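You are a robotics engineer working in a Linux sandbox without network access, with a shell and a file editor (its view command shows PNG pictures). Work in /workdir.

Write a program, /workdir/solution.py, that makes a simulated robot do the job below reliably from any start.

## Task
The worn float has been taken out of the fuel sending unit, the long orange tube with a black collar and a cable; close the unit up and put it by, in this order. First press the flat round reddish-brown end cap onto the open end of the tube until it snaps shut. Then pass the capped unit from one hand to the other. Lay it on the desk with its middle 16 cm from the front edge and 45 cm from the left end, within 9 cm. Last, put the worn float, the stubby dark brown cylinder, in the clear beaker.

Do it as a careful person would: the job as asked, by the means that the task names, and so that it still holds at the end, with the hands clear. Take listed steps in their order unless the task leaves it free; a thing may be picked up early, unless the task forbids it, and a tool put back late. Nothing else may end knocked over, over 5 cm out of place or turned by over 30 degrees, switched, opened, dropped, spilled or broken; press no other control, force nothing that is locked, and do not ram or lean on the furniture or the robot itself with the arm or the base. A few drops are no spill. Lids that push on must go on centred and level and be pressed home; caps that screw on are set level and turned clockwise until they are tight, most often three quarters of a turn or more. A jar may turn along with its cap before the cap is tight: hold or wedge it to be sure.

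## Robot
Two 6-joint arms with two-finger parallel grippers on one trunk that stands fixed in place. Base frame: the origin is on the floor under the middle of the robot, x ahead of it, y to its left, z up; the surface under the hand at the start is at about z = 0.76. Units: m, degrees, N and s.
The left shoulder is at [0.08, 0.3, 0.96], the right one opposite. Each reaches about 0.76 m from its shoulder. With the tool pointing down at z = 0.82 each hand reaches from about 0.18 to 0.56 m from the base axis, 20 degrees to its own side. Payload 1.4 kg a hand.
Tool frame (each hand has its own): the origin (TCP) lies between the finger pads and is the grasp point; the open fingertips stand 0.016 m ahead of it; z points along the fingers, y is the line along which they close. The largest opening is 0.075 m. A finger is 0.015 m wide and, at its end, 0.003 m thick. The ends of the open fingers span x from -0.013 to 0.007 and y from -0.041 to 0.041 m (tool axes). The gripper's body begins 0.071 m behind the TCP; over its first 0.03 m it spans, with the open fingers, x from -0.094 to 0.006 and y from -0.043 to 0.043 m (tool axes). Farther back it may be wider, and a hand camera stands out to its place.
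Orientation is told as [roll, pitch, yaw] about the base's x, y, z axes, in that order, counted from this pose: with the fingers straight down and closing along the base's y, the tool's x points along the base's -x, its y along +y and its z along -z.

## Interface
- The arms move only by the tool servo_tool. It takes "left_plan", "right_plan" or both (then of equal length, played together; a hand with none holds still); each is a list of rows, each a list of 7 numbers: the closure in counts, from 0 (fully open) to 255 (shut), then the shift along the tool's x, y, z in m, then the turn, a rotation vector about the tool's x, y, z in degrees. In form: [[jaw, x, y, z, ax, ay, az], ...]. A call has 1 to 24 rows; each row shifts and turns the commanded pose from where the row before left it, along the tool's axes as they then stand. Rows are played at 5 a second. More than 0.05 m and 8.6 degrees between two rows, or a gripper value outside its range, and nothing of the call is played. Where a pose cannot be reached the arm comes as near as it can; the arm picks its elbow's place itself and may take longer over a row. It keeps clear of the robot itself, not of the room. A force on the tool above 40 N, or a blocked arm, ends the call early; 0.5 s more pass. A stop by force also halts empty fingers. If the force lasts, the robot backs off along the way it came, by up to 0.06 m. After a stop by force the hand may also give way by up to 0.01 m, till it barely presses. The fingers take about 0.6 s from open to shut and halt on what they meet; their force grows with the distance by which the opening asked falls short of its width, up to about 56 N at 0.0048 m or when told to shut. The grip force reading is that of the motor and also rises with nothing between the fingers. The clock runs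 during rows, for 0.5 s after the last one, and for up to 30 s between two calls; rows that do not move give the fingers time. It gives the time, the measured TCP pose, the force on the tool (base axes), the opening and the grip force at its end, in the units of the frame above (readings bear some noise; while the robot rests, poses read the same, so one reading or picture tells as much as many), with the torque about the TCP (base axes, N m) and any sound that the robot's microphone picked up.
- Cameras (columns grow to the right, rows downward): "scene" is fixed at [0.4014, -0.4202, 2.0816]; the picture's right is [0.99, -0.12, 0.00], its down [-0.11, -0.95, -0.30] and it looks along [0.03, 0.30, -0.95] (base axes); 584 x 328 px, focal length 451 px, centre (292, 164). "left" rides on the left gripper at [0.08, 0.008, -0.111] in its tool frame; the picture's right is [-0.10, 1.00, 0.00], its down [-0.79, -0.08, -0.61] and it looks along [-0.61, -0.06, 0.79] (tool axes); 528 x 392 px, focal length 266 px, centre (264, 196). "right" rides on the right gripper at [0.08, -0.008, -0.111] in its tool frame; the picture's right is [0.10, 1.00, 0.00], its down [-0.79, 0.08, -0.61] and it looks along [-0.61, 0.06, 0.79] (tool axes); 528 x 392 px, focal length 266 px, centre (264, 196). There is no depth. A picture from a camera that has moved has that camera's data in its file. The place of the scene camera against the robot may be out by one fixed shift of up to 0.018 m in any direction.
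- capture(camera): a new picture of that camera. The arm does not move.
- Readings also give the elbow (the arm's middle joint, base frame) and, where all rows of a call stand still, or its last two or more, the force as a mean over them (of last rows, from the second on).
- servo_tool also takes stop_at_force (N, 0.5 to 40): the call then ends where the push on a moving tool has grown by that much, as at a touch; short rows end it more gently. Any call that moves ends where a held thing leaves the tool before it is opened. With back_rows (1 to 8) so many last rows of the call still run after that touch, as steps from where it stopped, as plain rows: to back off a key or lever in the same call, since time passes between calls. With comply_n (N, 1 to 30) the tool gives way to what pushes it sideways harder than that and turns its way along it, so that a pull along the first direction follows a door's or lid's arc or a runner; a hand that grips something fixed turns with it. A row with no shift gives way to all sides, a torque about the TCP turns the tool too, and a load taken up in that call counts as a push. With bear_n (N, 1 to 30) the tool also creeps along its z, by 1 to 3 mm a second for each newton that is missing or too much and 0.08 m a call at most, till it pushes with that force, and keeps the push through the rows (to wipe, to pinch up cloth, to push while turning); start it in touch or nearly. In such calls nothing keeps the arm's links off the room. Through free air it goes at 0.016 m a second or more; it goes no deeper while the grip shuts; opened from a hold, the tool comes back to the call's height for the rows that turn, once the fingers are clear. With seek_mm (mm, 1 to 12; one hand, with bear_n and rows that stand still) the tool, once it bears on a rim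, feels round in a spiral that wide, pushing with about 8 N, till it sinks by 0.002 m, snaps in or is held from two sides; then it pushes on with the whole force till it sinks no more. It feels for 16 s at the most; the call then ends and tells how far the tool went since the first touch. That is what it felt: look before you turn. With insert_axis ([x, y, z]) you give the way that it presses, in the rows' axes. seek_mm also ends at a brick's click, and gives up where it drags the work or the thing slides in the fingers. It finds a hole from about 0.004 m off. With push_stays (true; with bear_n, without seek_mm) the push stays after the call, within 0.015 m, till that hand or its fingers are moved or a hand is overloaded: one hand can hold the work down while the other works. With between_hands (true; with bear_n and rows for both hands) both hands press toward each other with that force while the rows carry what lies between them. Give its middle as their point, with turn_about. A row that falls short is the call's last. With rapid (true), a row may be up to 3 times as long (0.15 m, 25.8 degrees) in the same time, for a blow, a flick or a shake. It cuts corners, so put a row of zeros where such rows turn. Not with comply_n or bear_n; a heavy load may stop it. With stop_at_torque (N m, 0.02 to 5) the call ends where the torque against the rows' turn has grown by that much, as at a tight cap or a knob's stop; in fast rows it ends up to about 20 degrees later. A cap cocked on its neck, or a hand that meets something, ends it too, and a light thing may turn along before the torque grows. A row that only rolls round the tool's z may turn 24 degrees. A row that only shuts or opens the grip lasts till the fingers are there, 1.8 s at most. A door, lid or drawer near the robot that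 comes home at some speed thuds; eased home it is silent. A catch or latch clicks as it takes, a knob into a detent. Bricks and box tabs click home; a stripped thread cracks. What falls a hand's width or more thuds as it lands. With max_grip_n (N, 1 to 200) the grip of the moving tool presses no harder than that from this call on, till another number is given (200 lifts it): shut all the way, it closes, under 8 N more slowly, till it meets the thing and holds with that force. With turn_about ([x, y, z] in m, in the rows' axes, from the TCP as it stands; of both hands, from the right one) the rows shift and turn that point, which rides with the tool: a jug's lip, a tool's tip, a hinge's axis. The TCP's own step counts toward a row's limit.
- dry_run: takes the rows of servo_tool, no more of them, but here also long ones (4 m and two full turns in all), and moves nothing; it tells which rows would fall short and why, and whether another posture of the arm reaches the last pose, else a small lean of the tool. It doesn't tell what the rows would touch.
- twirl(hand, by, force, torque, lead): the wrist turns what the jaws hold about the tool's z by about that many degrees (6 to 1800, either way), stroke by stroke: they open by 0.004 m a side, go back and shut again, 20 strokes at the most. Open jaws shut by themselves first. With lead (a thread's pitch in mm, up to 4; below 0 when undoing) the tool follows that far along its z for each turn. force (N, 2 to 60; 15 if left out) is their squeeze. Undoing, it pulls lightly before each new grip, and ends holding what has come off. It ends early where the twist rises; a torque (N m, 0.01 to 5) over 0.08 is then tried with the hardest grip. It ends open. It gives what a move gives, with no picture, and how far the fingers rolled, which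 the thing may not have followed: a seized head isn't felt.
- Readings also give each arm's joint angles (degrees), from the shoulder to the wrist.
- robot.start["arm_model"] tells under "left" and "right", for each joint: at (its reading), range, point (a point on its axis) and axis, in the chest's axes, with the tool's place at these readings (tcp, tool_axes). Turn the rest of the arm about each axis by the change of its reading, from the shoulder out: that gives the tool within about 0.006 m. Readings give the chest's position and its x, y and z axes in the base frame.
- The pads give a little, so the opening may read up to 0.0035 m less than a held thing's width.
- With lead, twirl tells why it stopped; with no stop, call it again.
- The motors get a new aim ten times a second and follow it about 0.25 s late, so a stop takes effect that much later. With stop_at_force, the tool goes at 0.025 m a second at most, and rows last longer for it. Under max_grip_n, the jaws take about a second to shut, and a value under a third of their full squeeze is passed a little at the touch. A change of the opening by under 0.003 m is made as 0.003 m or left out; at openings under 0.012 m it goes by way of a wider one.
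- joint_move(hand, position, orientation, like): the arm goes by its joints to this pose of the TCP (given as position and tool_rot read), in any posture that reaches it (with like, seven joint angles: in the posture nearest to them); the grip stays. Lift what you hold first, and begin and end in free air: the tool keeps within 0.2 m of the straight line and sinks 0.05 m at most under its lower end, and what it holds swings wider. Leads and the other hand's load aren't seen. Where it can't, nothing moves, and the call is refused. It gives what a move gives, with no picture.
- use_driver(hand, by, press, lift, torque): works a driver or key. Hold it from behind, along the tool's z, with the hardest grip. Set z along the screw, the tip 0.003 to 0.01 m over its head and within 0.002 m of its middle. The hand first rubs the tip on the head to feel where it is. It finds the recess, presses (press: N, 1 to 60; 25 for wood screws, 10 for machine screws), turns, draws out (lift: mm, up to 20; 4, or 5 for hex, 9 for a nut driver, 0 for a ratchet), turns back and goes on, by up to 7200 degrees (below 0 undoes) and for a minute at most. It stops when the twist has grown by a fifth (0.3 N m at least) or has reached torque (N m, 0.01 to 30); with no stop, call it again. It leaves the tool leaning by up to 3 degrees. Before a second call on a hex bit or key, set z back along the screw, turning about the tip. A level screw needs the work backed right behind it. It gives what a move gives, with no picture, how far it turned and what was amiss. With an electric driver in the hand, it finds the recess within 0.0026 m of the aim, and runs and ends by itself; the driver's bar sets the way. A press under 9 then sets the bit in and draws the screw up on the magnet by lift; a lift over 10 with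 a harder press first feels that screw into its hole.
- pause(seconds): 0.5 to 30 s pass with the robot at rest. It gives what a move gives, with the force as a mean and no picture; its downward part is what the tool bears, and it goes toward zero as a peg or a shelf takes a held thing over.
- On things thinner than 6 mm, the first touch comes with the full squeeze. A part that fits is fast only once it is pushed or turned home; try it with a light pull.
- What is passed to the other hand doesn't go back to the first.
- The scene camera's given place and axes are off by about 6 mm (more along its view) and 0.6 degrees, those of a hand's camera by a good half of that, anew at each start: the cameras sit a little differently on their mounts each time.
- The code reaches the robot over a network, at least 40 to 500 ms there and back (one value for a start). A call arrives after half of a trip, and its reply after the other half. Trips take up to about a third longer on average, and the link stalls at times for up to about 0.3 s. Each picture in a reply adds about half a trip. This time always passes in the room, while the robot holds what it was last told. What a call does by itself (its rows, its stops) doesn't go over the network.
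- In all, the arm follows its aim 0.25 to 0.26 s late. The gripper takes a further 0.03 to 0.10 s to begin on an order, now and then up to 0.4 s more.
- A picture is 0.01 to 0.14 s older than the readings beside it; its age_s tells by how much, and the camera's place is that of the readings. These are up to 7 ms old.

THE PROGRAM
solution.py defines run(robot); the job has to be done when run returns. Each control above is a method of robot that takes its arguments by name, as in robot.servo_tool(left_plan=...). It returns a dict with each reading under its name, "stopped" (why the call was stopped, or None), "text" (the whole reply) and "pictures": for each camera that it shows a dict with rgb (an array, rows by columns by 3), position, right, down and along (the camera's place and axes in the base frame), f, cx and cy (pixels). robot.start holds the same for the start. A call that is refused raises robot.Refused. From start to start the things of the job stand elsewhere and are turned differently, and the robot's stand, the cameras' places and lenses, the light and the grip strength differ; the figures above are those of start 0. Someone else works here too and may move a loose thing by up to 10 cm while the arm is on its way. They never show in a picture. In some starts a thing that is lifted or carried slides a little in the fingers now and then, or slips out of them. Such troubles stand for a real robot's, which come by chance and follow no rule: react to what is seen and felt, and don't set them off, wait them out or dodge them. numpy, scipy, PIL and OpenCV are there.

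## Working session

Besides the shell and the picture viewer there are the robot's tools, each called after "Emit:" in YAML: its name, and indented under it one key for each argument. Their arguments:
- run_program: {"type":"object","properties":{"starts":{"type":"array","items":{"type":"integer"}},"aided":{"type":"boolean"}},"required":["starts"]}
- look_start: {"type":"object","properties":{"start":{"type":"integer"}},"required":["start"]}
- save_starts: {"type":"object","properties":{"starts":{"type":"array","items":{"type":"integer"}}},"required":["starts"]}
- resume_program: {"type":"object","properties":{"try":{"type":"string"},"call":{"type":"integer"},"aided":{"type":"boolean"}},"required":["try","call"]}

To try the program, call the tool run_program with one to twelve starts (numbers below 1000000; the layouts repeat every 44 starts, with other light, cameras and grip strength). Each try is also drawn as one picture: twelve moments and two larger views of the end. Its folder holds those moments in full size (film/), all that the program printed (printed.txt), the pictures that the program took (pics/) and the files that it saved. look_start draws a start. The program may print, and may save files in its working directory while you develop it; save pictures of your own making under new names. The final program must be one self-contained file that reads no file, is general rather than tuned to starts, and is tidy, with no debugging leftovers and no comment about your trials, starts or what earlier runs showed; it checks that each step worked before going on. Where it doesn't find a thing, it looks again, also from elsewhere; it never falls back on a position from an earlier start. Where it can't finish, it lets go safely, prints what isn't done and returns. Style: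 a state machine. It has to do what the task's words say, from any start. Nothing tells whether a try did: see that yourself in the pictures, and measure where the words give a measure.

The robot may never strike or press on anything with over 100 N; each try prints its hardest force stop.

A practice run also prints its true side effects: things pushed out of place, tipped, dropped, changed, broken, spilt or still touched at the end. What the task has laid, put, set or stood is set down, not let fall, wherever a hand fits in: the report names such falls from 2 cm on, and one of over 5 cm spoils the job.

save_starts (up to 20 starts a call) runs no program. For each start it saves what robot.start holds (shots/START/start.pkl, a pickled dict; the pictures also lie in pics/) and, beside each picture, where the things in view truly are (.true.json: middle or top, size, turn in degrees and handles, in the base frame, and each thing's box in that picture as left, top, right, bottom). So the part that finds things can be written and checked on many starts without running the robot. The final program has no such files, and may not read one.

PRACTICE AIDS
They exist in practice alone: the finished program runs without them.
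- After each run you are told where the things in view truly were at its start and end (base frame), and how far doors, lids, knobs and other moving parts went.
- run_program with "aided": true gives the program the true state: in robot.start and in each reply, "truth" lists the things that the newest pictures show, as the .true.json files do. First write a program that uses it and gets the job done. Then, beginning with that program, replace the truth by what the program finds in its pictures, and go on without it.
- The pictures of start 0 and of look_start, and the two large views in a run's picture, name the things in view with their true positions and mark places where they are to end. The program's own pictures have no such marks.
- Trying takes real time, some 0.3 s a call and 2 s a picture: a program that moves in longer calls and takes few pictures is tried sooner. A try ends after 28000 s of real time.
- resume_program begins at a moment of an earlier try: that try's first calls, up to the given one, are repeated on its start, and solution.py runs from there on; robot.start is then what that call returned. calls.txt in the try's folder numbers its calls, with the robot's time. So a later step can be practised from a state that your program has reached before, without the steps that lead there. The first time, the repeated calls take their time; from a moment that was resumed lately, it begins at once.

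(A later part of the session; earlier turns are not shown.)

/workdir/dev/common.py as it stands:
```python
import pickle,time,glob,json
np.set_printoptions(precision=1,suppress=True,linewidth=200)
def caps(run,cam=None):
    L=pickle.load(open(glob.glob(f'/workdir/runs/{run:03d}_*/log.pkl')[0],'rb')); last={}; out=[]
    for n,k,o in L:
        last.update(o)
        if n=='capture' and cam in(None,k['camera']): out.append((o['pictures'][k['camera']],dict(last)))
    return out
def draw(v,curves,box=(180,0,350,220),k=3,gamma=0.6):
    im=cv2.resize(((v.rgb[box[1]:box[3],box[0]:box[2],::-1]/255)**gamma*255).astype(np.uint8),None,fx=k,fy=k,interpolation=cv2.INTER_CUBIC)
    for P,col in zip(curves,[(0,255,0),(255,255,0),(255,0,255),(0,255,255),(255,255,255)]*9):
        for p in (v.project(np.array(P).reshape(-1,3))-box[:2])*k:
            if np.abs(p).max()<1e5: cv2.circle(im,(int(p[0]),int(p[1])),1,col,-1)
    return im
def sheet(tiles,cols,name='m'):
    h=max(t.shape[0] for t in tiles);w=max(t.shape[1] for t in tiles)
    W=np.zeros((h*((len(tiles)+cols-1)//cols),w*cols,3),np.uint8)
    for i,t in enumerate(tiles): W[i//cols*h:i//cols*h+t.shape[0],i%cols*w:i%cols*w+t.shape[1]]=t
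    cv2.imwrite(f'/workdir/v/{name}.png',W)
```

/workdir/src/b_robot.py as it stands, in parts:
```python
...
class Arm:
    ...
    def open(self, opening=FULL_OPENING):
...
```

Emit:
run_program:
  starts: [272,273,274,275,276,277,278,279,280,281,282,283]

```text
start 272: the program ran to its end; ended at 196 s after 131 calls; force stops 0; side effects: none; picture: runs/058_start272/film.png
truly, at the start (base frame, m): fuel sending unit middle [0.471, 0.191, 0.794], turned -165.0 degrees; desk front top [0.408, -0.313, 0.76], turned -96.0 degrees; old sender float middle [0.319, -0.089, 0.775], turned 50.0 degrees; lab beaker middle [0.433, -0.209, 0.807], turned -45.0 degrees; sender connector middle [0.369, 0.16, 0.767], turned 61.0 degrees; connector latch middle [0.352, 0.153, 0.767], turned to -0.0 degrees (shut 0.0, open 14.0); sender cable middle [0.523, 0.102, 0.782]; sender end cap middle [0.432, -0.064, 0.765], turned -96.0 degrees; tester switch middle [0.655, -0.268, 0.814], turned to -10.0 degrees (shut -10.0, open 10.0); fuel gauge tester middle [0.685, -0.259, 0.795], turned -96.0 degrees; one amp fuse middle [0.663, -0.378, 0.767], turned -101.0 degrees; fuse dish middle [0.66, -0.403, 0.77], turned -96.0 degrees; test probe middle [0.596, -0.068, 0.768], turned 102.0 degrees; test probe middle [0.621, -0.079, 0.768], turned 98.0 degrees; tester battery middle [0.731, -0.219, 0.796], turned -96.0 degrees; red lead plug middle [0.711, -0.071, 0.797], turned -76.0 degrees
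truly, at the end (base frame, m): fuel sending unit middle [0.485, 0.041, 0.795], turned 115.0 degrees; desk front top [0.408, -0.313, 0.76], turned -96.0 degrees; old sender float middle [0.426, -0.212, 0.779], turned 24.0 degrees; lab beaker middle [0.433, -0.209, 0.807], turned -45.0 degrees
truly, parts that move: connector latch turns from 0 (shut) to 14 (open) degrees: -0 at the start, -0 to -0 on the way, -0 at the end; tester switch turns from -10 (shut) to 10 (open) degrees: -10 at the start, -10 to -10 on the way, -10 at the end; multimeter dial turns from 0 (shut) to 135 (open) degrees: 0 at the start, 0 to 0 on the way, 0 at the end; fuel gauge needle turns from 0 (shut) to 100 (open) degrees: -0 at the start, -0 to -0 on the way, -0 at the end; monitor power key slides from 0 (shut) to 1 (open) mm: -0 at the start, -0 to -0 on the way, -0 at the end; caliper slider slides from 0 (shut) to 150 (open) mm: 0 at the start, 0 to 0 on the way, 0 at the end

start 273: the program ran to its end; ended at 196 s after 145 calls; force stops 0; side effects: sender does not stay where it was left; picture: runs/058_start273/film.png
truly, at the start (base frame, m): fuel sending unit middle [0.413, 0.247, 0.794], turned -152.0 degrees; desk front top [0.461, -0.258, 0.76], turned -83.0 degrees; old sender float middle [0.425, -0.183, 0.775], turned -126.0 degrees; lab beaker middle [0.556, -0.154, 0.807], turned -113.0 degrees; sender connector middle [0.321, 0.196, 0.767], turned 74.0 degrees; sender cable middle [0.484, 0.172, 0.782]; connector latch middle [0.305, 0.184, 0.767], turned to -0.0 degrees (shut 0.0, open 14.0); sender end cap middle [0.431, -0.01, 0.765], turned -83.0 degrees; fuse holder cap middle [0.698, -0.201, 0.821], turned -83.0 degrees; tester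 switch middle [0.693, -0.16, 0.814], turned to -10.0 degrees (shut -10.0, open 10.0); test probe middle [0.592, 0.022, 0.768], turned 115.0 degrees; one amp fuse middle [0.724, -0.266, 0.767], turned -88.0 degrees; five amp fuse middle [0.727, -0.29, 0.767], turned -78.0 degrees; fuse dish middle [0.727, -0.291, 0.77], turned -83.0 degrees; smoked five amp fuse middle [0.73, -0.313, 0.767], turned -83.0 degrees; one amp fuse middle [0.73, -0.277, 0.767], turned -83.0 degrees
truly, at the end (base frame, m): fuel sending unit middle [0.448, 0.081, 0.794], turned 108.0 degrees; desk front top [0.461, -0.258, 0.76], turned -83.0 degrees; old sender float middle [0.562, -0.158, 0.779], turned -119.0 degrees; lab beaker middle [0.556, -0.154, 0.807], turned -113.0 degrees
truly, parts that move: connector latch turns from 0 (shut) to 14 (open) degrees: -0 at the start, -0 to -0 on the way, -0 at the end; tester switch turns from -10 (shut) to 10 (open) degrees: -10 at the start, -10 to -10 on the way, -10 at the end; multimeter dial turns from 0 (shut) to 135 (open) degrees: 0 at the start, 0 to 0 on the way, 0 at the end

start 274: the program ran to its end; ended at 232 s after 137 calls; force stops 0; side effects: none; picture: runs/058_start274/film.png
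truly, at the start (base frame, m): fuel sending unit middle [0.487, 0.268, 0.794], turned -154.0 degrees; desk front top [0.517, -0.238, 0.76], turned -85.0 degrees; old sender float middle [0.447, -0.087, 0.775], turned 124.0 degrees; lab beaker middle [0.587, -0.1, 0.807], turned 106.0 degrees; sender connector middle [0.393, 0.22, 0.767], turned 72.0 degrees; connector latch middle [0.377, 0.209, 0.767], turned to -0.0 degrees (shut 0.0, open 14.0); sender cable middle [0.555, 0.191, 0.782]; sender end cap middle [0.496, 0.011, 0.765], turned -85.0 degrees; keyboard tray middle [0.596, -0.111, 0.648], slid to 0.0 (shut 0.0, open 0.28); fuse holder cap middle [0.756, -0.19, 0.821], turned -85.0 degrees; test probe middle [0.658, 0.037, 0.768], turned 113.0 degrees; tester switch middle [0.752, -0.149, 0.814], turned to -10.0 degrees (shut -10.0, open 10.0); five amp fuse middle [0.781, -0.28, 0.767], turned -80.0 degrees; one amp fuse middle [0.779, -0.256, 0.767], turned -90.0 degrees; fuse dish middle [0.782, -0.281, 0.77], turned -85.0 degrees; smoked five amp fuse middle [0.783, -0.303, 0.767], turned -85.0 degrees
truly, at the end (base frame, m): fuel sending unit middle [0.526, 0.123, 0.794], turned 90.0 degrees; desk front top [0.517, -0.238, 0.76], turned -85.0 degrees; old sender float middle [0.58, -0.102, 0.779], turned 115.0 degrees; lab beaker middle [0.587, -0.1, 0.807], turned 106.0 degrees; sender end cap middle [0.33, 0.14, 0.781], turned -95.0 degrees
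truly, parts that move: connector latch turns from 0 (shut) to 14 (open) degrees: -0 at the start, -0 to -0 on the way, -0 at the end; keyboard tray slides from 0 (shut) to 280 (open) mm: 0 at the start, 0 to 0 on the way, 0 at the end; tester switch turns from -10 (shut) to 10 (open) degrees: -10 at the start, -10 to -10 on the way, -10 at the end; multimeter dial turns from 0 (shut) to 135 (open) degrees: 0 at the start, 0 to 0 on the way, 0 at the end

start 275: the program ran to its end; ended at 205 s after 133 calls; force stops 0; side effects: none; picture: runs/058_start275/film.png
truly, at the start (base frame, m): fuel sending unit middle [0.503, 0.222, 0.794], turned -160.0 degrees; desk front top [0.48, -0.285, 0.76], turned -91.0 degrees; old sender float middle [0.396, -0.092, 0.775], turned 126.0 degrees; lab beaker middle [0.586, -0.28, 0.807], turned -57.0 degrees; sender connector middle [0.404, 0.184, 0.767], turned 66.0 degrees; connector latch middle [0.387, 0.175, 0.767], turned to -0.0 degrees (shut 0.0, open 14.0); sender cable middle [0.562, 0.138, 0.782]; sender end cap middle [0.484, -0.035, 0.765], turned -91.0 degrees; fuse holder cap middle [0.722, -0.261, 0.821], turned -91.0 degrees; tester switch middle [0.723, -0.22, 0.814], turned to -10.0 degrees (shut -10.0, open 10.0); fuse dish middle [0.738, -0.354, 0.77], turned -91.0 degrees; smoked five amp fuse middle [0.738, -0.377, 0.767], turned -91.0 degrees; fuel gauge tester middle [0.752, -0.21, 0.795], turned -91.0 degrees; test probe middle [0.648, -0.026, 0.768], turned 107.0 degrees; test probe middle [0.674, -0.035, 0.768], turned 103.0 degrees; tester battery middle [0.795, -0.165, 0.796], turned -91.0 degrees
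truly, at the end (base frame, m): fuel sending unit middle [0.525, 0.061, 0.795], turned 127.0 degrees; desk front top [0.48, -0.285, 0.76], turned -91.0 degrees; old sender float middle [0.588, -0.275, 0.779], turned -95.0 degrees; lab beaker middle [0.586, -0.28, 0.807], turned -57.0 degrees
truly, parts that move: connector latch turns from 0 (shut) to 14 (open) degrees: -0 at the start, -0 to -0 on the way, -0 at the end; tester switch turns from -10 (shut) to 10 (open) degrees: -10 at the start, -10 to -10 on the way, -10 at the end; multimeter dial turns from 0 (shut) to 135 (open) degrees: 0 at the start, 0 to 0 on the way, 0 at the end; fuel gauge needle turns from 0 (shut) to 100 (open) degrees: -0 at the start, -0 to -0 on the way, -0 at the end; keyboard tray slides from 0 (shut) to 280 (open) mm: 0 at the start, 0 to 0 on the way, 0 at the end

start 276: the program ran to its end; ended at 200 s after 130 calls; force stops 0; side effects: none; picture: runs/058_start276/film.png
truly, at the start (base frame, m): fuel sending unit middle [0.478, 0.24, 0.794], turned -160.0 degrees; desk front top [0.455, -0.266, 0.76], turned -91.0 degrees; old sender float middle [0.448, -0.113, 0.775], turned -164.0 degrees; lab beaker middle [0.566, -0.158, 0.807], turned -85.0 degrees; sender connector middle [0.38, 0.202, 0.767], turned 66.0 degrees; connector latch middle [0.362, 0.193, 0.767], turned to -0.0 degrees (shut 0.0, open 14.0); sender cable middle [0.537, 0.156, 0.782]; fuse holder cap middle [0.697, -0.243, 0.821], turned -91.0 degrees; sender end cap middle [0.459, -0.016, 0.765], turned -91.0 degrees; tester switch middle [0.698, -0.202, 0.814], turned to -10.0 degrees (shut -10.0, open 10.0); fuse dish middle [0.713, -0.336, 0.77], turned -91.0 degrees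; smoked five amp fuse middle [0.713, -0.359, 0.767], turned -91.0 degrees; fuel gauge tester middle [0.727, -0.192, 0.795], turned -91.0 degrees; test probe middle [0.623, -0.008, 0.768], turned 107.0 degrees; test probe middle [0.649, -0.017, 0.768], turned 102.0 degrees; tester battery middle [0.77, -0.147, 0.796], turned -91.0 degrees
truly, at the end (base frame, m): fuel sending unit middle [0.488, 0.083, 0.794], turned -175.0 degrees; desk front top [0.455, -0.266, 0.76], turned -91.0 degrees; old sender float middle [0.566, -0.155, 0.779], turned -159.0 degrees; lab beaker middle [0.565, -0.158, 0.807], turned -85.0 degrees
truly, parts that move: connector latch turns from 0 (shut) to 14 (open) degrees: -0 at the start, -0 to -0 on the way, -0 at the end; tester switch turns from -10 (shut) to 10 (open) degrees: -10 at the start, -10 to -10 on the way, -10 at the end; multimeter dial turns from 0 (shut) to 135 (open) degrees: 0 at the start, 0 to 0 on the way, 0 at the end; fuel gauge needle turns from 0 (shut) to 100 (open) degrees: -0 at the start, -0 to -0 on the way, -0 at the end; caliper slider slides from 0 (shut) to 150 (open) mm: 0 at the start, 0 to 0 on the way, 0 at the end

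start 277: the program ran to its end; ended at 227 s after 129 calls; force stops 0; side effects: none; picture: runs/058_start277/film.png
truly, at the start (base frame, m): fuel sending unit middle [0.449, 0.238, 0.794], turned -158.0 degrees; desk front top [0.447, -0.269, 0.76], turned -89.0 degrees; old sender float middle [0.356, -0.021, 0.775], turned 41.0 degrees; lab beaker middle [0.533, -0.137, 0.807], turned -144.0 degrees; sender connector middle [0.352, 0.195, 0.767], turned 68.0 degrees; connector latch middle [0.335, 0.186, 0.767], turned to -0.0 degrees (shut 0.0, open 14.0); sender cable middle [0.512, 0.156, 0.782]; fuse holder cap middle [0.689, -0.236, 0.821], turned -89.0 degrees; sender end cap middle [0.441, -0.02, 0.765], turned -89.0 degrees; tester switch middle [0.688, -0.195, 0.814], turned to -10.0 degrees (shut -10.0, open 10.0); fuse dish middle [0.709, -0.328, 0.77], turned -89.0 degrees; one amp fuse middle [0.712, -0.315, 0.767], turned -89.0 degrees; smoked five amp fuse middle [0.709, -0.351, 0.767], turned -89.0 degrees; fuel gauge tester middle [0.716, -0.183, 0.795], turned -89.0 degrees; test probe middle [0.605, -0.004, 0.768], turned 109.0 degrees; test probe middle [0.631, -0.012, 0.768], turned 105.0 degrees
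truly, at the end (base frame, m): fuel sending unit middle [0.46, 0.083, 0.794], turned 163.0 degrees; desk front top [0.447, -0.269, 0.76], turned -89.0 degrees; old sender float middle [0.525, -0.14, 0.779], turned 16.0 degrees; lab beaker middle [0.533, -0.137, 0.807], turned -144.0 degrees
truly, parts that move: connector latch turns from 0 (shut) to 14 (open) degrees: -0 at the start, -0 to -0 on the way, -0 at the end; tester switch turns from -10 (shut) to 10 (open) degrees: -10 at the start, -10 to -10 on the way, -10 at the end; multimeter dial turns from 0 (shut) to 135 (open) degrees: 0 at the start, 0 to 0 on the way, 0 at the end; fuel gauge needle turns from 0 (shut) to 100 (open) degrees: -0 at the start, -0 to -0 on the way, -0 at the end

start 278: the program ran to its end; ended at 238 s after 206 calls; force stops 0; side effects: none; picture: runs/058_start278/film.png
truly, at the start (base frame, m): fuel sending unit middle [0.486, 0.15, 0.794], turned -166.0 degrees; desk front top [0.414, -0.352, 0.76], turned -97.0 degrees; old sender float middle [0.355, -0.121, 0.775], turned -58.0 degrees; lab beaker middle [0.423, -0.272, 0.807], turned -75.0 degrees; sender connector middle [0.384, 0.122, 0.767], turned 60.0 degrees; connector latch middle [0.366, 0.114, 0.767], turned to -0.0 degrees (shut 0.0, open 14.0); sender end cap middle [0.442, -0.104, 0.765], turned -97.0 degrees; fuse holder cap middle [0.657, -0.352, 0.821], turned -97.0 degrees; tester switch middle [0.662, -0.312, 0.814], turned to -10.0 degrees (shut -10.0, open 10.0); sender cable middle [0.537, 0.06, 0.782]; fuel gauge tester middle [0.692, -0.304, 0.795], turned -97.0 degrees; test probe middle [0.606, -0.111, 0.768], turned 101.0 degrees; test probe middle [0.631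, -0.122, 0.768], turned 97.0 degrees; fuse dish middle [0.664, -0.447, 0.77], turned -97.0 degrees; tester battery middle [0.739, -0.264, 0.796], turned -97.0 degrees; red lead plug middle [0.721, -0.116, 0.797], turned -77.0 degrees
truly, at the end (base frame, m): fuel sending unit middle [0.484, -0.006, 0.795], turned -172.0 degrees; desk front top [0.414, -0.352, 0.76], turned -97.0 degrees; old sender float middle [0.436, -0.274, 0.779], turned -83.0 degrees; lab beaker middle [0.423, -0.272, 0.807], turned -75.0 degrees
truly, parts that move: connector latch turns from 0 (shut) to 14 (open) degrees: -0 at the start, -0 to -0 on the way, -0 at the end; tester switch turns from -10 (shut) to 10 (open) degrees: -10 at the start, -10 to -10 on the way, -10 at the end; multimeter dial turns from 0 (shut) to 135 (open) degrees: 0 at the start, 0 to 0 on the way, 0 at the end; fuel gauge needle turns from 0 (shut) to 100 (open) degrees: -0 at the start, -0 to -0 on the way, -0 at the end
press_cap: the cap did not snap shut

start 279: the program ran to its end; ended at 208 s after 135 calls; force stops 0; side effects: none; picture: runs/058_start279/film.png
truly, at the start (base frame, m): fuel sending unit middle [0.467, 0.181, 0.794], turned -163.0 degrees; desk front top [0.423, -0.325, 0.76], turned -93.0 degrees; old sender float middle [0.362, -0.251, 0.775], turned 58.0 degrees; lab beaker middle [0.442, -0.309, 0.807], turned -67.0 degrees; sender connector middle [0.367, 0.147, 0.767], turned 63.0 degrees; connector latch middle [0.35, 0.138, 0.767], turned to -0.0 degrees (shut 0.0, open 14.0); sender end cap middle [0.438, -0.075, 0.765], turned -93.0 degrees; sender cable middle [0.523, 0.094, 0.782]; fuse holder cap middle [0.666, -0.311, 0.821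], turned -93.0 degrees; tester switch middle [0.668, -0.271, 0.814], turned to -10.0 degrees (shut -10.0, open 10.0); fuel gauge tester middle [0.697, -0.261, 0.795], turned -93.0 degrees; fuse dish middle [0.678, -0.405, 0.77], turned -93.0 degrees; test probe middle [0.602, -0.073, 0.768], turned 104.0 degrees; test probe middle [0.627, -0.083, 0.768], turned 100.0 degrees; tester battery middle [0.743, -0.219, 0.796], turned -93.0 degrees; red lead plug middle [0.717, -0.072, 0.797], turned -73.0 degrees
truly, at the end (base frame, m): fuel sending unit middle [0.475, 0.013, 0.795], turned -133.0 degrees; old sender float middle [0.431, -0.31, 0.779], turned 78.0 degrees; lab beaker middle [0.442, -0.309, 0.807], turned -67.0 degrees
truly, parts that move: connector latch turns from 0 (shut) to 14 (open) degrees: -0 at the start, -0 to -0 on the way, -0 at the end; tester switch turns from -10 (shut) to 10 (open) degrees: -10 at the start, -10 to -10 on the way, -10 at the end; multimeter dial turns from 0 (shut) to 135 (open) degrees: 0 at the start, 0 to 0 on the way, 0 at the end; fuel gauge needle turns from 0 (shut) to 100 (open) degrees: -0 at the start, -0 to -0 on the way, -0 at the end; caliper slider slides from 0 (shut) to 150 (open) mm: 0 at the start, 0 to 0 on the way, 0 at the end

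start 280: the program ran to its end; ended at 211 s after 147 calls; force stops 0; side effects: none; picture: runs/058_start280/film.png
truly, at the start (base frame, m): fuel sending unit middle [0.412, 0.196, 0.794], turned -155.0 degrees; desk front top [0.436, -0.311, 0.76], turned -86.0 degrees; old sender float middle [0.492, -0.116, 0.775], turned 26.0 degrees; lab beaker middle [0.494, -0.293, 0.807], turned -81.0 degrees; sender connector middle [0.317, 0.149, 0.767], turned 71.0 degrees; connector latch middle [0.301, 0.138, 0.767], turned to -0.0 degrees (shut 0.0, open 14.0); sender cable middle [0.479, 0.118, 0.782]; sender end cap middle [0.417, -0.061, 0.765], turned -86.0 degrees; fuse holder cap middle [0.675, -0.265, 0.821], turned -86.0 degrees; tester switch middle [0.672, -0.224, 0.814], turned to -10.0 degrees (shut -10.0, open 10.0); fuel gauge tester middle [0.7, -0.211, 0.795], turned -86.0 degrees; fuse dish middle [0.7, -0.356, 0.77], turned -86.0 degrees; smoked five amp fuse middle [0.702, -0.379, 0.767], turned -86.0 degrees; test probe middle [0.58, -0.037, 0.768], turned 112.0 degrees; test probe middle [0.606, -0.044, 0.768], turned 108.0 degrees; tester battery middle [0.739, -0.162, 0.796], turned -86.0 degrees
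truly, at the end (base frame, m): fuel sending unit middle [0.453, 0.035, 0.795], turned 129.0 degrees; desk front top [0.436, -0.311, 0.76], turned -86.0 degrees; old sender float middle [0.495, -0.301, 0.78], turned -61.0 degrees; lab beaker middle [0.494, -0.293, 0.807], turned -81.0 degrees
truly, parts that move: connector latch turns from 0 (shut) to 14 (open) degrees: -0 at the start, -0 to -0 on the way, -0 at the end; tester switch turns from -10 (shut) to 10 (open) degrees: -10 at the start, -10 to -10 on the way, -10 at the end; fuel gauge needle turns from 0 (shut) to 100 (open) degrees: -0 at the start, -0 to -0 on the way, -0 at the end; monitor power key slides from 0 (shut) to 1 (open) mm: -0 at the start, -0 to -0 on the way, -0 at the end; multimeter dial turns from 0 (shut) to 135 (open) degrees: 0 at the start, 0 to 0 on the way, 0 at the end

start 281: the program ran to its end; ended at 174 s after 135 calls; force stops 0; side effects: none; picture: runs/058_start281/film.png
truly, at the start (base frame, m): fuel sending unit middle [0.429, 0.291, 0.794], turned -154.0 degrees; desk front top [0.459, -0.216, 0.76], turned -85.0 degrees; old sender float middle [0.479, -0.117, 0.775], turned -38.0 degrees; lab beaker middle [0.479, -0.213, 0.807], turned -63.0 degrees; sender connector middle [0.335, 0.242, 0.767], turned 72.0 degrees; connector latch middle [0.319, 0.232, 0.767], turned to -0.0 degrees (shut 0.0, open 14.0); sender cable middle [0.497, 0.213, 0.782]; sender end cap middle [0.438, 0.033, 0.765], turned -85.0 degrees; test probe middle [0.6, 0.06, 0.768], turned 113.0 degrees; fuse holder cap middle [0.698, -0.166, 0.821], turned -85.0 degrees; test probe middle [0.626, 0.053, 0.768], turned 109.0 degrees; five amp fuse middle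 [0.724, -0.256, 0.767], turned -80.0 degrees; fuse dish middle [0.724, -0.258, 0.77], turned -85.0 degrees; one amp fuse middle [0.722, -0.232, 0.767], turned -90.0 degrees; tester switch middle [0.695, -0.126, 0.814], turned to -10.0 degrees (shut -10.0, open 10.0); one amp fuse middle [0.727, -0.244, 0.767], turned -85.0 degrees
truly, at the end (base frame, m): fuel sending unit middle [0.472, 0.128, 0.795], turned 124.0 degrees; desk front top [0.459, -0.216, 0.76], turned -85.0 degrees; old sender float middle [0.479, -0.21, 0.78], turned -8.0 degrees; lab beaker middle [0.479, -0.211, 0.807], turned -64.0 degrees
truly, parts that move: connector latch turns from 0 (shut) to 14 (open) degrees: -0 at the start, -0 to -0 on the way, -0 at the end; tester switch turns from -10 (shut) to 10 (open) degrees: -10 at the start, -10 to -10 on the way, -10 at the end; fuel gauge needle turns from 0 (shut) to 100 (open) degrees: -0 at the start, -0 to -0 on the way, -0 at the end; multimeter dial turns from 0 (shut) to 135 (open) degrees: 0 at the start, 0 to 0 on the way, 0 at the end

start 282: the program ran to its end; ended at 178 s after 125 calls; force stops 0; side effects: none; picture: runs/058_start282/film.png
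truly, at the start (base frame, m): fuel sending unit middle [0.495, 0.219, 0.794], turned -162.0 degrees; desk front top [0.458, -0.286, 0.76], turned -93.0 degrees; old sender float middle [0.381, -0.073, 0.775], turned -108.0 degrees; lab beaker middle [0.392, -0.254, 0.807], turned 63.0 degrees; sender connector middle [0.395, 0.184, 0.767], turned 64.0 degrees; connector latch middle [0.378, 0.175, 0.767], turned to -0.0 degrees (shut 0.0, open 14.0); sender cable middle [0.552, 0.134, 0.782]; sender end cap middle [0.469, -0.037, 0.765], turned -93.0 degrees; fuse holder cap middle [0.701, -0.269, 0.821], turned -93.0 degrees; tester switch middle [0.703, -0.229, 0.814], turned to -10.0 degrees (shut -10.0, open 10.0); fuse dish middle [0.715, -0.363, 0.77], turned -93.0 degrees; fuel gauge tester middle [0.732, -0.219, 0.795], turned -93.0 degrees; test probe middle [0.633, -0.032, 0.768], turned 105.0 degrees; test probe middle [0.659, -0.042, 0.768], turned 101.0 degrees; tester battery middle [0.777, -0.176, 0.796], turned -93.0 degrees
truly, at the end (base frame, m): fuel sending unit middle [0.496, 0.059, 0.794], turned -170.0 degrees; desk front top [0.458, -0.286, 0.76], turned -93.0 degrees; old sender float middle [0.395, -0.251, 0.779], turned -136.0 degrees; lab beaker middle [0.392, -0.254, 0.807], turned 63.0 degrees
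truly, parts that move: connector latch turns from 0 (shut) to 14 (open) degrees: -0 at the start, -0 to -0 on the way, -0 at the end; tester switch turns from -10 (shut) to 10 (open) degrees: -10 at the start, -10 to -10 on the way, -10 at the end; multimeter dial turns from 0 (shut) to 135 (open) degrees: 0 at the start, 0 to 0 on the way, 0 at the end; fuel gauge needle turns from 0 (shut) to 100 (open) degrees: -0 at the start, -0 to -0 on the way, -0 at the end; keyboard tray slides from 0 (shut) to 280 (open) mm: 0 at the start, 0 to 0 on the way, 0 at the end

start 283: the program ran to its end; ended at 177 s after 139 calls; force stops 0; side effects: none; picture: runs/058_start283/film.png
truly, at the start (base frame, m): fuel sending unit middle [0.51, 0.195, 0.794], turned -165.0 degrees; desk front top [0.445, -0.308, 0.76], turned -96.0 degrees; old sender float middle [0.544, -0.116, 0.775], turned 165.0 degrees; lab beaker middle [0.367, -0.165, 0.807], turned 159.0 degrees; sender connector middle [0.409, 0.165, 0.767], turned 61.0 degrees; connector latch middle [0.391, 0.158, 0.767], turned to -0.0 degrees (shut 0.0, open 14.0); sender cable middle [0.562, 0.106, 0.782]; sender end cap middle [0.47, -0.059, 0.765], turned -96.0 degrees; fuse holder cap middle [0.688, -0.305, 0.821], turned -96.0 degrees; tester switch middle [0.693, -0.264, 0.814], turned to -10.0 degrees (shut -10.0, open 10.0); fuel gauge tester middle [0.722, -0.256, 0.795], turned -96.0 degrees; fuse dish middle [0.697, -0.399, 0.77], turned -96.0 degrees; smoked five amp fuse middle [0.695, -0.422, 0.767], turned -96.0 degrees; test probe middle [0.634, -0.064, 0.768], turned 102.0 degrees; test probe middle [0.659, -0.076, 0.768], turned 98.0 degrees; tester battery middle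 [0.769, -0.216, 0.796], turned -96.0 degrees
truly, at the end (base frame, m): fuel sending unit middle [0.5, 0.027, 0.794], turned -174.0 degrees; desk front top [0.445, -0.308, 0.76], turned -96.0 degrees; old sender float middle [0.356, -0.165, 0.78], turned 59.0 degrees; lab beaker middle [0.367, -0.165, 0.807], turned 159.0 degrees
truly, parts that move: connector latch turns from 0 (shut) to 14 (open) degrees: -0 at the start, -0 to -0 on the way, -0 at the end; tester switch turns from -10 (shut) to 10 (open) degrees: -10 at the start, -10 to -10 on the way, -10 at the end; multimeter dial turns from 0 (shut) to 135 (open) degrees: 0 at the start, 0 to 0 on the way, 0 at the end; fuel gauge needle turns from 0 (shut) to 100 (open) degrees: -0 at the start, -0 to -0 on the way, -0 at the end; keyboard tray slides from 0 (shut) to 280 (open) mm: 0 at the start, 0 to 0 on the way, 0 at the end
```

```bash
cd /workdir && ls runs/058_start273/pics | grep png | tr '\n' ' '; ls runs/058_start273/film; tail -50 runs/058_start273/calls.txt | cut -c1-130
```

```text
000_left.png 000_right.png 000_scene.png 001_left.png 002_right.png 005_scene.png 007_scene.png 011_right.png 014_right.png 016_right.png 026_right.png 029_scene.png 033_left.png 035_left.png 037_left.png 046_left.png 054_right.png 057_right.png 065_right.png 070_right.png 074_right.png 080_right.png 092_right.png 095_left.png 102_left.png 104_right.png 108_right.png 121_right.png 135_scene.png 138_right.png 140_right.png 143_right.png 150_right.png 152_right.png 154_right.png 161_right.png 168_right.png 171_scene.png 00_0s.png
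01_13s.png
02_31s.png
03_42s.png
04_63s.png
05_80s.png
06_92s.png
07_111s.png
08_135s.png
09_156s.png
10_185s.png
11_196s.png
96 128.4 s servo_tool
97 129.4 s servo_tool
98 131.3 s servo_tool
99 134.9 s servo_tool
100 138.9 s servo_tool
101 139.0 s capture
102 141.0 s servo_tool
103 141.8 s servo_tool
104 142.6 s servo_tool
105 143.5 s servo_tool
106 144.3 s servo_tool
107 145.2 s servo_tool
108 146.1 s servo_tool
109 148.1 s servo_tool
110 149.2 s servo_tool
111 151.2 s servo_tool
112 155.7 s servo_tool
113 155.8 s capture
114 158.4 s servo_tool
115 161.8 s servo_tool
116 161.9 s capture
117 163.5 s servo_tool
118 163.7 s capture
119 165.0 s servo_tool
120 165.2 s capture
121 169.6 s servo_tool
122 170.4 s servo_tool
123 172.2 s servo_tool
124 173.5 s servo_tool
125 174.7 s servo_tool
126 174.8 s capture
127 178.1 s servo_tool
128 178.2 s capture
129 179.5 s servo_tool
130 179.6 s capture
131 180.7 s servo_tool
132 181.6 s servo_tool
133 183.0 s servo_tool
134 183.9 s servo_tool
135 184.7 s servo_tool
136 184.8 s capture
137 185.9 s servo_tool
138 187.1 s servo_tool
139 188.2 s servo_tool
140 189.8 s servo_tool
141 191.1 s servo_tool
142 191.9 s servo_tool
143 192.0 s capture
144 196.1 s servo_tool
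145 196.2 s capture
```

View /workdir/runs/058_start273/film.png

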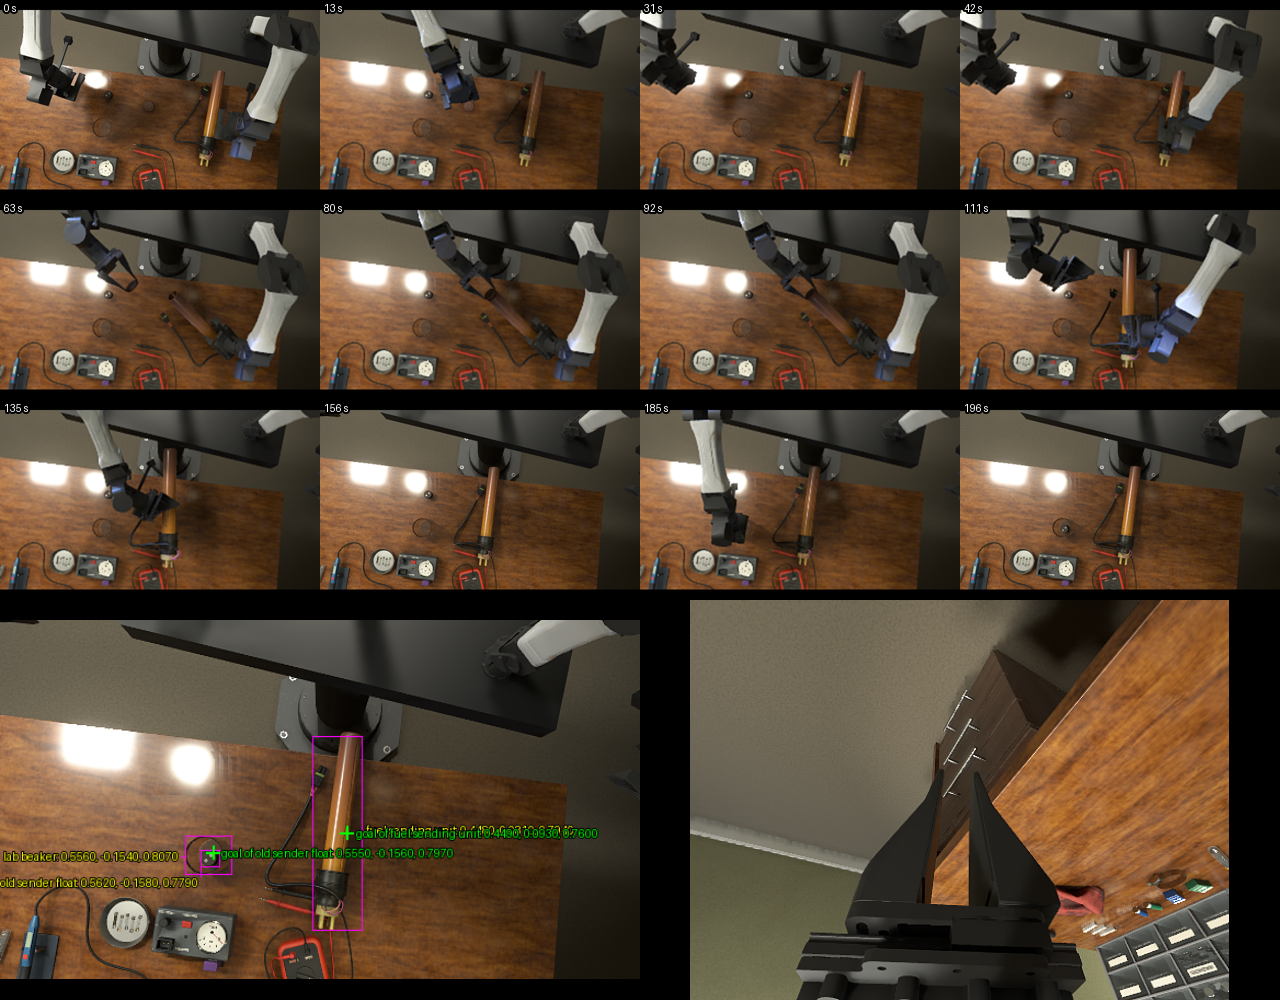

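```bash
cd /workdir && python3 - <<'E'
exec(open('/workdir/dev/lib.py').read())
d='runs/058_start273/'
T=[]
for p in ('pics/135_scene.png','pics/171_scene.png','film/09_156s.png','film/10_185s.png','film/11_196s.png'):
    im=cv2.imread(d+p); print(im.shape); s=im.shape[1]/640
    c=im[int(100*s):int(330*s),int(250*s):int(380*s)]
    T.append(cv2.resize(((c/255)**0.7*255).astype(np.uint8),(130*3,230*3),interpolation=cv2.INTER_CUBIC))
sheet(T,5)
E
```

```text
(328, 584, 3)
(328, 584, 3)
(400, 640, 3)
(400, 640, 3)
(400, 640, 3)
```

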